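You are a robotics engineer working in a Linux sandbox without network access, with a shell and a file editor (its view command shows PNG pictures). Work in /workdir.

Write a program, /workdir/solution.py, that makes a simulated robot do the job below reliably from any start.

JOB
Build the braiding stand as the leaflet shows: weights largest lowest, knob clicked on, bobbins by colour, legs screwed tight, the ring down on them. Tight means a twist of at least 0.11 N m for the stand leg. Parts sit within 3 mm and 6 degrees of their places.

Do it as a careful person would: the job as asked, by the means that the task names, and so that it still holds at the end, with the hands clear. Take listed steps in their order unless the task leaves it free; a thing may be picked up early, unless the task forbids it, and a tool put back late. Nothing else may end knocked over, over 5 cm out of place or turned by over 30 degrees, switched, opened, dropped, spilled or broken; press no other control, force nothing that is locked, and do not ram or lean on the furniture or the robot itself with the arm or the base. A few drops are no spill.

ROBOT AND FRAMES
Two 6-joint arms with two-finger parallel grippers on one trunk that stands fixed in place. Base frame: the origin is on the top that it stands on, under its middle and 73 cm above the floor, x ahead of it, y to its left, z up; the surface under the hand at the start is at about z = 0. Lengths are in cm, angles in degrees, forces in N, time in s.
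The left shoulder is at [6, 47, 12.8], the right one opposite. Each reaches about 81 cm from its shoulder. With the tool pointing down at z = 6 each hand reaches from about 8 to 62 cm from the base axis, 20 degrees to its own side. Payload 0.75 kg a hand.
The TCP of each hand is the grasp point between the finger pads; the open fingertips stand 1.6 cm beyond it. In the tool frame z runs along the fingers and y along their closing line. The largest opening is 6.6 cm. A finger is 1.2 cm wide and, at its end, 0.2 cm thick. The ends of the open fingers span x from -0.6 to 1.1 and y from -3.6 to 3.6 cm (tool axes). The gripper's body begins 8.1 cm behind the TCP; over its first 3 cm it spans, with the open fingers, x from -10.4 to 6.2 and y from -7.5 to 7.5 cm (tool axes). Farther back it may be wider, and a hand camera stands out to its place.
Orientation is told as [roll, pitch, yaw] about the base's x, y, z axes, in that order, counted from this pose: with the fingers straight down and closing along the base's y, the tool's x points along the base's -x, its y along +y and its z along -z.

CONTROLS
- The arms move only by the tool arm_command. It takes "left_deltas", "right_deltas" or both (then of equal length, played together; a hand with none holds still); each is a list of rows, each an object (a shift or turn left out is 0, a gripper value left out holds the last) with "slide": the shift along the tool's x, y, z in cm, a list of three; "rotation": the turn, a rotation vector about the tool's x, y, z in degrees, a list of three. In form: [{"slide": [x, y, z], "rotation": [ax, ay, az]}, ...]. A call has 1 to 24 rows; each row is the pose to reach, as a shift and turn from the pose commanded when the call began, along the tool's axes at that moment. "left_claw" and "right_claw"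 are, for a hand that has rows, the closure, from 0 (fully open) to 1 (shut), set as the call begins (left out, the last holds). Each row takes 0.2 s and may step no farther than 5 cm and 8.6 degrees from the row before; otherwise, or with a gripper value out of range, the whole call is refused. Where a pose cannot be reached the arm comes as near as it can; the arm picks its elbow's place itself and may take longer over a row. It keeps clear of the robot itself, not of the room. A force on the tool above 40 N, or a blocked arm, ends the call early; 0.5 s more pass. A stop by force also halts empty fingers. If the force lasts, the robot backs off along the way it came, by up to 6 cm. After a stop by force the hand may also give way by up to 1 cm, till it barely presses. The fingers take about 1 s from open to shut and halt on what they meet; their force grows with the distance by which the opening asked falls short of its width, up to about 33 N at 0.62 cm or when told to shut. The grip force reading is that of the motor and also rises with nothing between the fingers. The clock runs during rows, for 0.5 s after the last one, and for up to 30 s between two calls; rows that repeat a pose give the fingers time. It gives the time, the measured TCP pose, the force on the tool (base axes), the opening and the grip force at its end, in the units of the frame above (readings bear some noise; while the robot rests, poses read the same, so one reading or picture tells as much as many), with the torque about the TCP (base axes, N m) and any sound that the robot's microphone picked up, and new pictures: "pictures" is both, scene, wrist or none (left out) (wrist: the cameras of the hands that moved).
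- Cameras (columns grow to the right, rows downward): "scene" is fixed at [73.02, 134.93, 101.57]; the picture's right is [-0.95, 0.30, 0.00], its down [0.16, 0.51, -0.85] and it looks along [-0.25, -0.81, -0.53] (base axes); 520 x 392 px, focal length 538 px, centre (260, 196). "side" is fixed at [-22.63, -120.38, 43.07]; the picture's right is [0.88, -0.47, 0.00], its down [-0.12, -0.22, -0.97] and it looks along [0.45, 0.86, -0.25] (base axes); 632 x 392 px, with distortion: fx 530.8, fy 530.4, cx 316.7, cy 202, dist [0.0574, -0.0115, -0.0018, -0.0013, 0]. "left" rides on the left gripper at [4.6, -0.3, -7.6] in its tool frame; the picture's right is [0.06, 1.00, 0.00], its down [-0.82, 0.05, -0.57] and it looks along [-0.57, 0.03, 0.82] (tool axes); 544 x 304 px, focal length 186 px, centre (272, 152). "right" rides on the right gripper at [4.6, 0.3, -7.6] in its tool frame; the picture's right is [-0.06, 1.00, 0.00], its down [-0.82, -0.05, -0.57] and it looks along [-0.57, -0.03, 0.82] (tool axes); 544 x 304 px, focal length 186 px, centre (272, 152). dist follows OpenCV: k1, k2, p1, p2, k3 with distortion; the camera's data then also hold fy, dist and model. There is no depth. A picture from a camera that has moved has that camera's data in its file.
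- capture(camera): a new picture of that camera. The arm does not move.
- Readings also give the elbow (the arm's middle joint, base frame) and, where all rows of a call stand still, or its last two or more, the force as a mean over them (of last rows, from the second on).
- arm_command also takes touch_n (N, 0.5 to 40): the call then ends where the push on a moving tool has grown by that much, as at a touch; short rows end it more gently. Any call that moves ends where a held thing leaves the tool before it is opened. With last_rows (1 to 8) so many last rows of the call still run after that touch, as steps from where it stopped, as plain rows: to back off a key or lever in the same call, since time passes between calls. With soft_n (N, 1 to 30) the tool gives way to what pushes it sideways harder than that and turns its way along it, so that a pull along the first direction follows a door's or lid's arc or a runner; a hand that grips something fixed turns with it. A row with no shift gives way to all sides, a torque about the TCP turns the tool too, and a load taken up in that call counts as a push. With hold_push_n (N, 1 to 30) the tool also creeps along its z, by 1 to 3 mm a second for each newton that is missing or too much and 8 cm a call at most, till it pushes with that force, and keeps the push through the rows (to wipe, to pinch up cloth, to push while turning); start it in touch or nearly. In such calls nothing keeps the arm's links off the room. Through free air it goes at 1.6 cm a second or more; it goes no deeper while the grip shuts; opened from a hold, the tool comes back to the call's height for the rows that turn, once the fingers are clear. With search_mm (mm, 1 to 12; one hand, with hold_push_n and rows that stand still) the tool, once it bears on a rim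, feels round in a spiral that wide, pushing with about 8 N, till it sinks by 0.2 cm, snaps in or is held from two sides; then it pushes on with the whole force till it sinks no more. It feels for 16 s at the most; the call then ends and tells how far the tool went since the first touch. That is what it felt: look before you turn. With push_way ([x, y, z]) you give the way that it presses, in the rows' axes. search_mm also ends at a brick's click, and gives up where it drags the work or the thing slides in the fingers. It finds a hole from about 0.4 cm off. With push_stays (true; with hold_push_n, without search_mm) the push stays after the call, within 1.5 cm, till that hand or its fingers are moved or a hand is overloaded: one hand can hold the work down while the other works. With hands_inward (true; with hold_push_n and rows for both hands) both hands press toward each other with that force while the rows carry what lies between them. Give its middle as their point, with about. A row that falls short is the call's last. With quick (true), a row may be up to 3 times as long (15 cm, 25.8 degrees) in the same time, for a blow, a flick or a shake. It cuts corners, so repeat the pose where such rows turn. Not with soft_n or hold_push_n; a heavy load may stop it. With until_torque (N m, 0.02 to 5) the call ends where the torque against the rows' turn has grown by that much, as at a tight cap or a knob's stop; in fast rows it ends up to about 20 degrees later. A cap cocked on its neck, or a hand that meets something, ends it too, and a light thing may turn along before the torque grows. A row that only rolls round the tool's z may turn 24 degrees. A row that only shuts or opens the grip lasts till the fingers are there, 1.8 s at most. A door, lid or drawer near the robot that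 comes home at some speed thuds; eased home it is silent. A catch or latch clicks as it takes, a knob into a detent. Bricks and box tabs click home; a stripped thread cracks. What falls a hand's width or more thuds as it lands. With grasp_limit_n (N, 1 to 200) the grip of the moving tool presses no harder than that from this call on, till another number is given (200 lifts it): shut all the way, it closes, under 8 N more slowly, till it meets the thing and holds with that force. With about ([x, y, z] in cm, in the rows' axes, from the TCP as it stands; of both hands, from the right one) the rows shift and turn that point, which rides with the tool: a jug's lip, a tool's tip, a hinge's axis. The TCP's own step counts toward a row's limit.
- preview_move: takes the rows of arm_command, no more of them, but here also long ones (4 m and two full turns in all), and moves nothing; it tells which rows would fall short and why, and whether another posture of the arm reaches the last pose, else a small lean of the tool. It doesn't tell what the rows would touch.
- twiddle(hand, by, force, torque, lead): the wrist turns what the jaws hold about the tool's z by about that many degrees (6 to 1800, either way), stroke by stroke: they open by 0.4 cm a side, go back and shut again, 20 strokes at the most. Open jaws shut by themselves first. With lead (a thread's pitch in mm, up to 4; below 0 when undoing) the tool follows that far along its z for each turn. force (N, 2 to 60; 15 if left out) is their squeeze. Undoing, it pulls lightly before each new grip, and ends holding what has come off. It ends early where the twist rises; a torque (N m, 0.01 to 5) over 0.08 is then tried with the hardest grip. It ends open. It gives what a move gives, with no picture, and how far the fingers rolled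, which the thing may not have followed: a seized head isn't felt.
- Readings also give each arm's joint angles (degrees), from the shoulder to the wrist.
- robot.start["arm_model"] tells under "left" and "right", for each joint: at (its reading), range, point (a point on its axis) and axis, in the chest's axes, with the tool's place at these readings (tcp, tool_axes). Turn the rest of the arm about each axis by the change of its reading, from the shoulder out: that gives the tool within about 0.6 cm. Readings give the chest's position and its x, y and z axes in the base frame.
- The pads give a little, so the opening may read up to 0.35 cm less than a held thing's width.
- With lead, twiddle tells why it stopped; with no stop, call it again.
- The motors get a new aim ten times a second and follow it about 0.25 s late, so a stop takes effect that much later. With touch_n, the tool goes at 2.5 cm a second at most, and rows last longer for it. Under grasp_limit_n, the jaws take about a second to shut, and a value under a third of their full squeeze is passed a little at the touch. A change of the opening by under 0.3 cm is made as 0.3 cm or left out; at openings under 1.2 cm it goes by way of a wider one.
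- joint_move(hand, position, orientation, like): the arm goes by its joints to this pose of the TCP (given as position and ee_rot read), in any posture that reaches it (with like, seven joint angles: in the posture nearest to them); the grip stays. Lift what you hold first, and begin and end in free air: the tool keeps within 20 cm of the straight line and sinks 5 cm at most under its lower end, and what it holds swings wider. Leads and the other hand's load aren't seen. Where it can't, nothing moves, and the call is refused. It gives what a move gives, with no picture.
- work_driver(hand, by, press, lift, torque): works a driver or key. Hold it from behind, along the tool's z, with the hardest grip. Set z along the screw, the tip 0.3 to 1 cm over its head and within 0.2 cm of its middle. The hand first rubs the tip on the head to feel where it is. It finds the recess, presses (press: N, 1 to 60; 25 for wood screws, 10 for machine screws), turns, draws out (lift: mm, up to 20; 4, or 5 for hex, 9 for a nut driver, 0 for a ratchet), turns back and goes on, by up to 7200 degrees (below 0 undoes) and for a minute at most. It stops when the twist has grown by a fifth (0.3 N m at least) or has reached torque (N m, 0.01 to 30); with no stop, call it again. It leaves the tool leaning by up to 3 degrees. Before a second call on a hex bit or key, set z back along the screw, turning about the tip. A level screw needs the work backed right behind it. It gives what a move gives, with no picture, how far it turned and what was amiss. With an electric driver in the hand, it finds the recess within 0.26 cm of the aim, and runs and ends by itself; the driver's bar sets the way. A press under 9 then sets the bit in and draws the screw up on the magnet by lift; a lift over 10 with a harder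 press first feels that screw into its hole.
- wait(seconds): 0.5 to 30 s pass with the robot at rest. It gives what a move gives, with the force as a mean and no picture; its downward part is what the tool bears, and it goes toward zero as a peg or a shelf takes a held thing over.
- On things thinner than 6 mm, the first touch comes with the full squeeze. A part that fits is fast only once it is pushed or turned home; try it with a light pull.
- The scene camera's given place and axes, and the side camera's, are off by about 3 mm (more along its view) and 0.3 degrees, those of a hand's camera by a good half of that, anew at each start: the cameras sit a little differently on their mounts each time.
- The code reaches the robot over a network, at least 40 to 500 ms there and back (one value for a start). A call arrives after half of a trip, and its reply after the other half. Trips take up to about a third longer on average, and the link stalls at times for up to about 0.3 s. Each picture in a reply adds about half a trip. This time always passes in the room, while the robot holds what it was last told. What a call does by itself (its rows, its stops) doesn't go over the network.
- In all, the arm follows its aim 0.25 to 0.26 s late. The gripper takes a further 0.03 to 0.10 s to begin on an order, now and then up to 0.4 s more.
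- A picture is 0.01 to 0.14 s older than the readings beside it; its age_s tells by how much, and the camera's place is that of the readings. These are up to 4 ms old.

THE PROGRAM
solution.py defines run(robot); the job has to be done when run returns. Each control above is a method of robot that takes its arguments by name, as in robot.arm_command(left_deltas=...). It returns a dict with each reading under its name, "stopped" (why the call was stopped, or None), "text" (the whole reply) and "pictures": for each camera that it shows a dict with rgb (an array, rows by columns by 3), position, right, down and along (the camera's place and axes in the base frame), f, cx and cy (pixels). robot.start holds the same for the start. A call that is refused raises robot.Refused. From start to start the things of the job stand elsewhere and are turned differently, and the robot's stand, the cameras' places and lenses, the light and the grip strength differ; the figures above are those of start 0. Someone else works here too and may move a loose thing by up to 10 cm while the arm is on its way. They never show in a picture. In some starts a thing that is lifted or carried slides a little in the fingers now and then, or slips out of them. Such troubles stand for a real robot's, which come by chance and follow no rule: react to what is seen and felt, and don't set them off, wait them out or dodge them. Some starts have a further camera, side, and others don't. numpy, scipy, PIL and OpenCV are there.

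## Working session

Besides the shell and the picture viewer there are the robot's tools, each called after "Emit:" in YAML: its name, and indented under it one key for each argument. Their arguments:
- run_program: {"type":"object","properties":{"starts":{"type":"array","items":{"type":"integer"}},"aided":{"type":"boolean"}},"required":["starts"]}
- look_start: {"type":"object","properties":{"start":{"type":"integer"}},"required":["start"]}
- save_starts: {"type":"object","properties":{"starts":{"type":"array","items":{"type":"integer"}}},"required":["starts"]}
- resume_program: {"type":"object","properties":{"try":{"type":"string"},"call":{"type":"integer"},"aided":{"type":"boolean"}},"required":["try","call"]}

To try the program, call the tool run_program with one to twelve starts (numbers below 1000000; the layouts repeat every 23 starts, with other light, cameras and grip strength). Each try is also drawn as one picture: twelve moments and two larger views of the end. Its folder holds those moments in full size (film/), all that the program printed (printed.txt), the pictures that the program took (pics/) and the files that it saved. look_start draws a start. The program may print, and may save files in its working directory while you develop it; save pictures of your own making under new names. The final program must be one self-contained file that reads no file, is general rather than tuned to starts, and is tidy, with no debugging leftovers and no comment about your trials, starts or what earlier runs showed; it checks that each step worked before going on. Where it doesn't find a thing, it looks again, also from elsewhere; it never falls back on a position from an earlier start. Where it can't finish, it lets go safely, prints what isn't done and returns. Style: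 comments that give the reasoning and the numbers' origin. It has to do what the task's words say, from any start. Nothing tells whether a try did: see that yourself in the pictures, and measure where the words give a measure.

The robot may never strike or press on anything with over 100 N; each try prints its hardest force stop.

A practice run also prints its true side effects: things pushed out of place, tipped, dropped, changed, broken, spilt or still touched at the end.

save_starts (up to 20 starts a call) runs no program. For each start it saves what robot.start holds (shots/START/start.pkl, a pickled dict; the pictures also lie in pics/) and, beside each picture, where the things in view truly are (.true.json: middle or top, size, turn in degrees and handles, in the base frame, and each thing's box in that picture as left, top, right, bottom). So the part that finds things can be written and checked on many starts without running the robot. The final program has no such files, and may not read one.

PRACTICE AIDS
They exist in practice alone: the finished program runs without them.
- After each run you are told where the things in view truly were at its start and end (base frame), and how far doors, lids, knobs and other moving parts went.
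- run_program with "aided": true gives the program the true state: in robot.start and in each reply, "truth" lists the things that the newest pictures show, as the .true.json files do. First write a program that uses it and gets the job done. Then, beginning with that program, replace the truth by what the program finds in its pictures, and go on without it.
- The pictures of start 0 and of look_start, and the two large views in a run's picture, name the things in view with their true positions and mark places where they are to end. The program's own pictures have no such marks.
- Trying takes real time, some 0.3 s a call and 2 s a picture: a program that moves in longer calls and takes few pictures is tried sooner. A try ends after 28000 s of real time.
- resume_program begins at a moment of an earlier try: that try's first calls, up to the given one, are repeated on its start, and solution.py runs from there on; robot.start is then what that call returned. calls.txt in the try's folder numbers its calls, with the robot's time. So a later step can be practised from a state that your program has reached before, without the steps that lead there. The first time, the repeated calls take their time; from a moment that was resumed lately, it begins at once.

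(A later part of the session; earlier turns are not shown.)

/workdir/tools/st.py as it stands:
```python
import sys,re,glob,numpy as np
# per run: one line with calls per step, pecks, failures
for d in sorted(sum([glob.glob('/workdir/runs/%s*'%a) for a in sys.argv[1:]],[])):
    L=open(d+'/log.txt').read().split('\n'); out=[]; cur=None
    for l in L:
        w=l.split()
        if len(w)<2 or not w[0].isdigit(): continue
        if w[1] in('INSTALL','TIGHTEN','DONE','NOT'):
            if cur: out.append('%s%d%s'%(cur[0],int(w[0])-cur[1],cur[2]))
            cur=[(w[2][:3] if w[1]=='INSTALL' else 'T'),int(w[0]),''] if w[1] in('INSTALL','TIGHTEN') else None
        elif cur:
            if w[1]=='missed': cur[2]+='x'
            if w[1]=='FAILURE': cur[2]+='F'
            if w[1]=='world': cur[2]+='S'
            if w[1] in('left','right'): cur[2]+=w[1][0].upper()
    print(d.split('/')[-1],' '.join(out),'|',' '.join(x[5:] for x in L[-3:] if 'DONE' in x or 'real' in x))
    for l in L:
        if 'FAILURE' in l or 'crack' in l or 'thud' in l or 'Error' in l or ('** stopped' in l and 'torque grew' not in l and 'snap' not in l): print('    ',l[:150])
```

```bash
cd /workdir; python3 tools/st.py 038; wc -l src/*.py
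```

```text
038_start12 lar29R lar27R sma31R sma26R kno32R yel35L yel29R red32R red30R gre41RSR gre30R blu30R blu28R leg27L T46 leg30L T48 leg29L T47 leg324LFSLLLLLLLLLLLLL | DONE real 1364 cpu 437
      703 FAILURE dropped on purpose
038_start13 lar29R lar30R sma31R sma28R kno46Rx yel31L yel32R red31R red31R gre40Lx gre29R blu54RL blu31R leg39Lx T67 leg53Lxxx T58 leg31L T44 leg78LFSLx T57 rin89LFSL | DONE real 1244 cpu 132
      812 ** stopped: None heard: thud
      812 FAILURE dropped on purpose
      948 FAILURE dropped on purpose
038_start14 lar34L lar33R sma27R sma28R kno36R yel33L yel30R red32L red27R gre29L gre30R blu32L blu31R leg29L T62 leg29L T59 leg33L T44 leg68LFSL T44 rin84LFSL | DONE real 1203 cpu 112
      736 FAILURE dropped on purpose
      848 ** stopped: None heard: thud
      848 FAILURE dropped on purpose
038_start16 lar27R lar32R sma29R sma26R kno32R yel30R yel28R red27R red32R gre38RSR gre26R blu32R blu28R leg123LFSLLRx T46 leg31L T45 leg69LFSL T45 leg25L T45 rin88LFSL | DONE real 1238 cpu 215
      464 ** stopped: None heard: thud
      464 FAILURE dropped on purpose
      711 FAILURE dropped on purpose
      899 ** stopped: None heard: thud
      899 FAILURE dropped on purpose
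038_start17 lar28R lar35R sma28R sma32L kno39Rx yel32L yel35R red29R red36R gre36RR gre29R blu30R blu31R leg30L T47 leg69LFSL T48 leg29L T44 leg31L T46 rin87LFSL | DONE real 1048 cpu 116
      574 FAILURE dropped on purpose
      843 ** stopped: None heard: thud
      843 FAILURE dropped on purpose
038_start18 lar31R lar30R sma29R sma29R kno36R yel28R yel27R red30R red32R gre26R gre31R blu39RF blu31R leg29L T46 leg49Lxx T46 leg30L T45 leg84LFSLxx T49 rin134LFSLFLFLFLFLFLFLFLFLFLFLFLFLF | DONE real 1071 cpu 140
      408 FAILURE the base is not where it was
      721 FAILURE dropped on purpose
      861 ** stopped: None heard: thud
      861 FAILURE dropped on purpose
      890 FAILURE the base is not where it was
      897 FAILURE the base is not where it was
      904 FAILURE the base is not where it was
      911 FAILURE the base is not where it was
      916 FAILURE the base is not where it was
      923 FAILURE the base is not where it was
      930 FAILURE the base is not where it was
      937 FAILURE the base is not where it was
      942 FAILURE the base is not where it was
      949 FAILURE the base is not where it was
      956 FAILURE the base is not where it was
      963 FAILURE the base is not where it was
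      970 FAILURE the base is not where it was
038_start19 lar30R lar30R sma39RSR sma29R kno32R yel31L yel30R red28R red30R gre31R gre28R blu31R blu28R leg27L T49 leg29L T48 leg66LFSL T52 leg39Lx T47 rin88LFSL | DONE real 1066 cpu 122
      627 FAILURE dropped on purpose
      833 FAILURE dropped on purpose
038_start20 lar26R lar28R sma33R sma33R kno31R yel32L yel31R red29R red30R gre31R gre31R blu27R blu28R leg30L T46 leg33L T47 leg64LFSL T45 leg33L T44 rin106LFSLFLFLFLFLFLFLFLFLFLFLFLFLF | DONE real 957 cpu 120
      624 FAILURE dropped on purpose
      812 ** stopped: None heard: thud
      812 FAILURE dropped on purpose
      839 FAILURE the base is not where it was
      844 FAILURE the base is not where it was
      849 FAILURE the base is not where it was
      854 FAILURE the base is not where it was
      859 FAILURE the base is not where it was
      864 FAILURE the base is not where it was
      869 FAILURE the base is not where it was
      874 FAILURE the base is not where it was
      879 FAILURE the base is not where it was
      884 FAILURE the base is not where it was
      889 FAILURE the base is not where it was
      894 FAILURE the base is not where it was
      899 FAILURE the base is not where it was
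   110 src/a_head.py
   282 src/b_arm.py
   286 src/c_vision.py
   105 src/d_base.py
   134 src/e_parts.py
   293 src/f_find.py
   157 src/g_plan.py
   300 src/h_bench.py
   503 src/i_build.py
  2170 total
```

```bash
cd /workdir; cat src/a_head.py src/b_arm.py
```

```text
"""Builds the braiding stand with two soft, friction-bound arms.

Lengths are in cm and angles in degrees. A "pose" is a 4 x 4 matrix.
"""
from contextlib import suppress
from functools import cached_property
from itertools import product

import cv2
import numpy as np
from scipy.spatial.distance import cdist
from scipy.spatial.transform import Rotation

# ---------------------------------------------------------------- geometry

UP = np.array([0., 0., 1.])
TOOL_DOWN = np.diag([-1., 1., -1.])     # the tool's axes at roll = pitch = yaw = 0
norm = np.linalg.norm


def turn(vector):
    """Rotation matrix of a rotation vector."""
    return cv2.Rodrigues(np.radians(np.asarray(vector, float)))[0]


def turn_of(matrix):
    """Rotation vector of a rotation matrix."""
    return Rotation.from_matrix(matrix).as_rotvec(degrees=True)


def rot_y(angle):
    c, s = np.cos(np.radians(angle)), np.sin(np.radians(angle))
    return np.array([[c, 0, s], [0, 1, 0], [-s, 0, c]])


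def rot_z(angle):
    c, s = np.cos(np.radians(angle)), np.sin(np.radians(angle))
    return np.array([[c, -s, 0], [s, c, 0], [0, 0, 1]])


def pose(place=(0, 0, 0), axes=np.eye(3)):
    result = np.eye(4)
    result[:3, :3], result[:3, 3] = axes, place
    return result


def inverse(frame):
    return pose(-frame[:3, :3].T @ frame[:3, 3], frame[:3, :3].T)


def carry(frame, points):
    """Points given in a frame, expressed in that frame's parent."""
    return np.asarray(points, float) @ frame[:3, :3].T + frame[:3, 3]


def displaced(frame, change):
    """The frame shifted by change[:3] and turned about its own origin by change[3:]."""
    return pose(frame[:3, 3] + change[:3], turn(change[3:]) @ frame[:3, :3])


def difference(frame, reference):
    """The change that `displaced` needs to get from reference to frame."""
    return np.r_[frame[:3, 3] - reference[:3, 3], turn_of(frame[:3, :3] @ reference[:3, :3].T)]


def raised(frame, height):
    return pose(frame[:3, 3] + height * UP, frame[:3, :3])


def tool_axes(yaw, lean=0.):
    """Fingers down, closing line level, the tips leaning toward `yaw` by `lean`."""
    return rot_z(yaw) @ rot_y(-lean) @ TOOL_DOWN


def bearing(vector):
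    return np.degrees(np.arctan2(vector[1], vector[0]))


def tilt_of(frame):
    """The angle between a frame's z axis and the upright."""
    return np.degrees(np.arccos(np.clip(frame[2, 2], -1, 1)))


def heading(angle):
    return rot_z(angle)[:, 0]


def wrap(angle, period=360.):
    return (angle + period / 2) % period - period / 2


def lathe(profile, at=(0, 0, 0), sides=40):
    """Corners of an upright solid of revolution with the given (radius, height) profile."""
    angles = np.arange(sides) * 2 * np.pi / sides
    return np.vstack([np.c_[r * np.cos(angles), r * np.sin(angles), np.full(sides, z)]
                      for r, z in profile]) + at


def box(xs, ys, zs):
    return np.array([[x, y, z] for x in xs for y in ys for z in zs], float)


class Failure(Exception):
    """A step did not work, and may be tried again; the message says which."""


class GivenUp(Exception):
    """A step did not work in all its tries."""


# ---------------------------------------------------------------- the arm

class Arm:
    """Kinematics and friction-aware motion of one arm.

    Joint vectors are (waist, shoulder, elbow, forearm roll, wrist pitch, tool roll) as the motors
    read them. The hand truly lies elsewhere; `errors` holds what Calibration has learnt of that.
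    """

    LOW = np.array([-170, -100, 19, -100, 12, -168])    # inside the joint ranges, and clear of the
    HIGH = np.array([170, 67, 165, 100, 122, 168])      # stretched elbow and the straight wrist
    # Half the band in which an aim can move without its joint following, from slow ramps.
    FRICTION = np.array([.14, .75, .42, .17, .28, .08])

    def __init__(self, robot, side):
        self.robot, self.side = robot, side
        self.mirror = np.array([1, 1, 1, 1, 1, 1] if side == 'right' else [-1, 1, 1, -1, 1, -1])
        model = robot.start['arm_model'][side]
        points = np.array(model['point'])
        self.shoulder = points[1] + robot.start['chest position']
        upper = points[3] - points[1]
        self.upper = norm(upper)
        self.forearm = norm(points[5] - points[3])
        self.hand = norm(model['tcp'] - points[5])
        # The elbow is offset, so the upper arm leans by this much at a shoulder reading of zero.
        outward = heading(model['at'][0] * self.mirror[0])
        self.crook = np.degrees(np.arctan2(upper @ outward, upper[2])) - model['at'][1]
        self.errors = np.zeros(15)
        self.heard = ''
        self.read(robot.start)
        self.mount = inverse(self.read_pose) @ camera_pose(robot.start['pictures'][side])
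        self.aim = self.q.copy()
        self.aim_known = True
        self.middle = np.zeros(6)           # of each joint's friction band, as aim minus reading
        self.middle_doubt = np.full(6, .3)  # its variance
        self.load = self.held = None        # the kind of part in the fingers, and its pose in the tool

    def chain(self, q):
        """The tool's pose for these joint angles, and its derivative by them."""
        waist = rot_z(q[0])
        forearm = waist @ rot_y(q[1] + q[2])
        rolled = forearm @ rot_z(q[3])
        axes = rolled @ rot_y(q[4]) @ rot_z(q[5])
        elbow = self.shoulder + self.upper * (waist @ rot_y(q[1] + self.crook))[:, 2]
        wrist = elbow + self.forearm * forearm[:, 2]
        tcp = wrist + self.hand * axes[:, 2]
        spin = np.array([UP, waist[:, 1], waist[:, 1], forearm[:, 2], rolled[:, 1], axes[:, 2]])
        lever = tcp - np.array([self.shoulder, self.shoulder, elbow, wrist, wrist, wrist])
        return pose(tcp, axes), np.vstack([np.radians(np.cross(spin, lever)).T, spin.T])

    def angles(self, tool):
        """Elbow-up joint angles for a pose; beyond reach, those of the stretched arm."""
        span = tool[:3, 3] - self.hand * tool[:3, 2] - self.shoulder
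        a, b = self.upper, self.forearm
        bend = np.arccos(np.clip((span @ span - a * a - b * b) / (2 * a * b), -1, 1))
        lean = (np.arctan2(norm(span[:2]), span[2])
                - np.arctan2(b * np.sin(bend), a + b * np.cos(bend)))
        q = [bearing(span), np.degrees(lean) - self.crook, np.degrees(bend) + self.crook]
        rest = (rot_z(q[0]) @ rot_y(q[1] + q[2])).T @ tool[:3, :3]
        return np.array(q + [bearing(rest[:, 2]), np.degrees(np.arccos(np.clip(rest[2, 2], -1, 1))),
                             bearing([-rest[2, 0], rest[2, 1]])])

    def joint_errors(self, q, errors):
        """True minus read joint angles: an offset each, and sag that grows with the lever."""
        lever = -self.chain(q)[1][2]
        return errors[:6] + lever * np.array([0, errors[6], errors[7], 0, errors[8], 0])

    def tool(self, q=None, errors=None):
        """Where the tool truly is at these readings."""
        q = self.q if q is None else q
        errors = self.errors if errors is None else errors
        return self.chain(q + self.joint_errors(q, errors))[0]

    def lens(self, errors=None):
        """The camera's true pose in the tool's frame."""
        return displaced(self.mount, (self.errors if errors is None else errors)[9:])

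    def readings_for(self, tool):
        """The readings at which the tool truly has this pose."""
        q = self.angles(tool)
        return q - self.joint_errors(q, self.errors)

    def margin(self, tool):
        """Degrees left to the nearest joint limit at this pose; below zero it is out of reach."""
        q = self.readings_for(tool)
        return min((q - self.LOW).min(), (self.HIGH - q).min())

    def refined(self, q, read_pose):
        """Joint readings (rounded to 0.1 degree) sharpened by a finer reading of the pose."""
        at, jacobian = self.chain(q)
        weight = 1 / np.array([.012, .012, .012, .04, .04, .04])
        rows = np.vstack([jacobian * weight[:, None], np.eye(6) / .04])
        wanted = np.r_[difference(read_pose, at) * weight, np.zeros(6)]
        return q + np.linalg.lstsq(rows, wanted, rcond=None)[0]

    def read(self, reply):
        side = self.side
        axes = Rotation.from_euler('xyz', reply[side + '_ee_rot'], degrees=True).as_matrix()
        self.read_pose = pose(reply[side + '_position'], axes @ TOOL_DOWN)
        joints = np.delete(reply[side + '_joint angles'], 2) * self.mirror
        self.q = self.refined(joints, self.read_pose)
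        self.width = reply[side + '_grip_width']
        self.force = np.array(reply[side + '_contact_force'])
        self.heard += str(reply.get('heard') or '')
        self.reply = reply

    def rows_between(self, before, aim):
        """A row may step 5 cm and 8.6 degrees, or 24 degrees if it only rolls."""
        step, joints = difference(self.chain(aim)[0], self.chain(before)[0]), abs(aim - before)
        if norm(step[:3]) < 4.8 and joints.max() < 23 and (norm(step[3:]) < 8.3 or not joints[:5].any()):
            return [aim]
        half = (before + aim) / 2
        return self.rows_between(before, half) + self.rows_between(half, aim)

    def send(self, aims, **options):
        """Plays a list of joint aims in as many rows and calls as that takes."""
        rows = [row for before, aim in zip([self.aim] + aims, aims) for row in self.rows_between(before, aim)]
        while rows:
            # Rotation vectors are ambiguous at half a turn, so a call stays under that.
            count = max(1, sum(abs(row[5] - self.aim[5]) < 170 for row in rows[:24]))
            batch, rows = rows[:count], rows[count:]
            back = inverse(self.chain(self.aim)[0])
            steps = [back @ self.chain(q)[0] for q in batch]
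            deltas = [{'slide': s[:3, 3].round(4).tolist(), 'rotation': turn_of(s[:3, :3]).round(4).tolist()}
                      for s in steps]
            self.read(self.robot.arm_command(**{self.side + '_deltas': deltas}, **options))
            self.aim = batch[-1].copy()
            if 'out of reach' in self.reply['text']:
                self.aim, self.aim_known = self.q + self.middle, False
                raise Failure(f'the {self.side} arm fell short of a pose')
            if self.reply['stopped']:       # the robot then takes the measured pose as its aim
                self.aim, self.aim_known = self.q.copy(), False
                if 'until_torque' in options:
                    return
                raise Failure(f"the {self.side} arm was stopped: {self.reply['stopped']}")

    def follow(self, path, free=True):
        """Moves through a list of joint readings; `free` says that nothing is in touch.

        Each aim leads its reading by the friction in the direction of travel, so all joints set
        off together and the tool keeps to the path. Joints that stay rest mid-band.
        """
        start, aims = self.q.copy(), []
        way = np.zeros(6)
        for before, q in zip([start] + path[:-1], path):
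            way = np.where(abs(q - before) > .02, np.sign(q - before), way)
            aims.append(q + self.middle + way * self.FRICTION)
        self.send(aims)
        # The arm's weight shifts the bands as it moves, by about a degree in 50 cm.
        self.middle_doubt += (.02 * norm(self.chain(self.q)[0][:3, 3] - self.chain(start)[0][:3, 3])) ** 2
        if free:
            self.learn_bands(way, abs(self.q - start) > .2)

    def learn_bands(self, way, moved):
        """Where a joint came to rest in free air tells where its friction band now lies."""
        self.middle_doubt += .07 ** 2
        # The motors' aim scatters by about 0.07 cm at the tool, which is much for a stretched elbow.
        scatter = .07 * norm(np.linalg.pinv(self.chain(self.q)[1])[:, :3], axis=1)
        gain = moved * self.middle_doubt / (self.middle_doubt + .12 ** 2 + scatter ** 2)
        self.middle += gain * (self.aim - self.q - way * self.FRICTION - self.middle)
        self.middle_doubt *= 1 - gain

    def relax(self):
        """Takes the push off whatever the tool touches."""
        self.send([self.q + self.middle] * 2)

    def renew_aim(self):
        """After a stop the robot's aim is known only roughly; joint_move gives it an exact one."""
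        if not self.aim_known:
            self.aim = self.q + self.middle
            at = self.chain(self.aim)[0]
            angles = Rotation.from_matrix(at[:3, :3] @ TOOL_DOWN).as_euler('xyz', degrees=True)
            with suppress(self.robot.Refused):
                self.read(self.robot.joint_move(hand=self.side, position=at[:3, 3].tolist(),
                                                orientation=angles.tolist(),
                                                like=self.reply[self.side + '_joint angles']))
                self.aim_known = True

    def tour(self, stops, pace=3.5, free=True):
        """Moves through joint readings at up to `pace` cm a row, easing in and out."""
        fine = np.vstack([np.linspace(a, b, 6, endpoint=False) for a, b in zip([self.q] + stops, stops)]
                         + stops[-1:])
        poses = [self.chain(q)[0] for q in fine]
        steps = np.array([difference(b, a) for a, b in zip(poses, poses[1:])])
        rows = np.maximum(norm(steps[:, :3], axis=1) / pace, norm(steps[:, 3:], axis=1) / 7.5)
        rows = np.r_[0, np.cumsum(rows + 1e-6)]
        count = int(rows[-1] * np.pi / 2) + 1       # the easing's peak speed is pi / 2 of its mean
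        times = rows[-1] * (1 - np.cos(np.pi * np.arange(1, count + 1) / count)) / 2
        self.follow(list(np.array([np.interp(times, rows, joint) for joint in fine.T]).T), free)

    def straight(self, goal, pace=2., free=True):
        start = self.tool()
        change = difference(goal, start)
        self.tour([self.readings_for(displaced(start, change * t)) for t in (.25, .5, .75, 1)], pace, free)

    def slopes_at(self, point):
        """Where a point of the tool is, and how it and the tool's yaw change with each joint."""
        tool, jacobian = self.tool(), self.chain(self.q + self.joint_errors(self.q, self.errors))[1]
        swing = np.radians(np.cross(jacobian[3:].T, tool[:3, :3] @ point)).T
        return carry(tool, point), np.vstack([jacobian[:3] + swing, jacobian[5]])

    def nudge(self, rise, free=False):
        """Raises or lowers the tool by the shoulder alone: the other joints stick, so it cannot stray."""
        change = rise / self.chain(self.q)[1][2, 1]
        way, start, aim = np.sign(change), self.q[1], self.aim.copy()
        edge = self.q[1] + self.middle[1] + way * self.FRICTION[1]
        aim[1] = way * max(way * edge, way * aim[1]) + change
        self.send(list(np.linspace(self.aim, aim, 3 + int(abs(aim[1] - self.aim[1]) / .4))[1:]))
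        if free and abs(self.q[1] - start) > .2:
            self.learn_bands(way, np.eye(6)[1])

    def dither(self, change):
        """Shakes the wrist's three joints to rest at changed readings.

        From rest these joints stick and then jump by half a degree. A dying shake lands within
        0.15 degrees instead, and mid-band, where they stay put while the shoulder moves.
        """
        wrist = np.array([0, 0, 0, 1, 1, .5])
        waist, middle = self.q[0], self.q + np.r_[0, 0, 0, change] + self.middle
        self.send([middle + wrist * swing for swing in (1.2, 1.2, -.9, -.9, .6, .6, -.35, -.35, 0)])
        # The waist should have stayed; if it crept along, its aim lay beyond its band.
        crept = np.sign(self.q[0] - waist) * (abs(self.q[0] - waist) > .08)
        self.middle_doubt[0] += (self.q[0] - waist) ** 2
        self.learn_bands(crept * np.eye(6)[0], np.array([abs(crept), 0, 1, 1, 1, 1]))

    def poise(self, goal, point, gap, slack):
        """Hovers `gap` over a goal, so that a nudge down lands a point of the tool within `slack`."""
        target, shaken, coarse = carry(goal, point), False, 0
        for round_ in range(14):
            here, slopes = self.slopes_at(point)
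            over = here[2] - target[2]
            miss = (target - here + slopes[:3, 1] / slopes[2, 1] * over)[:2]
            log('   poise %.2f %.2f' % (norm(miss), over))  #D
            if max(norm(miss), norm(difference(goal, self.tool())[3:5]) / 8) > .4 + .1 * coarse:
                self.follow([self.readings_for(goal) + np.eye(6)[1] * gap / slopes[2, 1]])
                shaken, coarse = False, coarse + 1
            elif not -.3 < over - gap < .4:
                self.nudge(gap - over, free=True)
            elif norm(miss) > slack + .012 * round_ or not shaken:
                yaw = difference(goal, self.tool())[5]
                self.dither(np.linalg.solve(slopes[[0, 1, 3], 3:], [*miss, yaw]).clip(-4, 4))
                shaken = True
            else:
                return

    def sink(self, point, height):
        """Nudges down till a point of the tool is under a height or bears on something.

        Two nudges without headway press with about 10 N; a part slides in the fingers at 20 N.
        """
        level, stalls = self.slopes_at(point)[0][2], 0
        while level > height and stalls < 2:
            self.nudge(-.3)
            before, level = level, self.slopes_at(point)[0][2]
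            stalls = 2 if self.force[2] > 20 else stalls + 1 if before - level < .07 else 0
            log('   sink %.2f F %.0f' % (level, self.force[2]))  #D
        return level <= height

    def press(self, force):
        """Presses harder, some 4 N a nudge, till a catch snaps or the force is reached."""
        with suppress(Failure):     # the robot's own stop at 40 N may end it too
            for _ in range(8):
                if 'snap' not in self.heard and self.force[2] < force:
                    self.nudge(-.3)
                    log('   press', self.tool()[2, 3], self.force, self.heard)  #D

    def grip(self, width):
        """Opens or shuts to a width; zero squeezes with the full force."""
        width = min(width, OPEN)
        if abs(self.width - width) > .15 or width == 0:
            rows = 3 + int(abs(self.width - width) * .8)
            self.send([self.aim] * rows, **{self.side + '_claw': 1 - width / OPEN})

    def has_lost_load(self):
        return self.width < self.load.width - .9 or 'left the tool' in str(self.reply['stopped'])

    def look(self):
        picture = self.robot.capture(camera=self.side)['pictures'][self.side]
        self.q = self.refined(self.q, camera_pose(picture) @ inverse(self.mount))
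        return View(picture, self)
```

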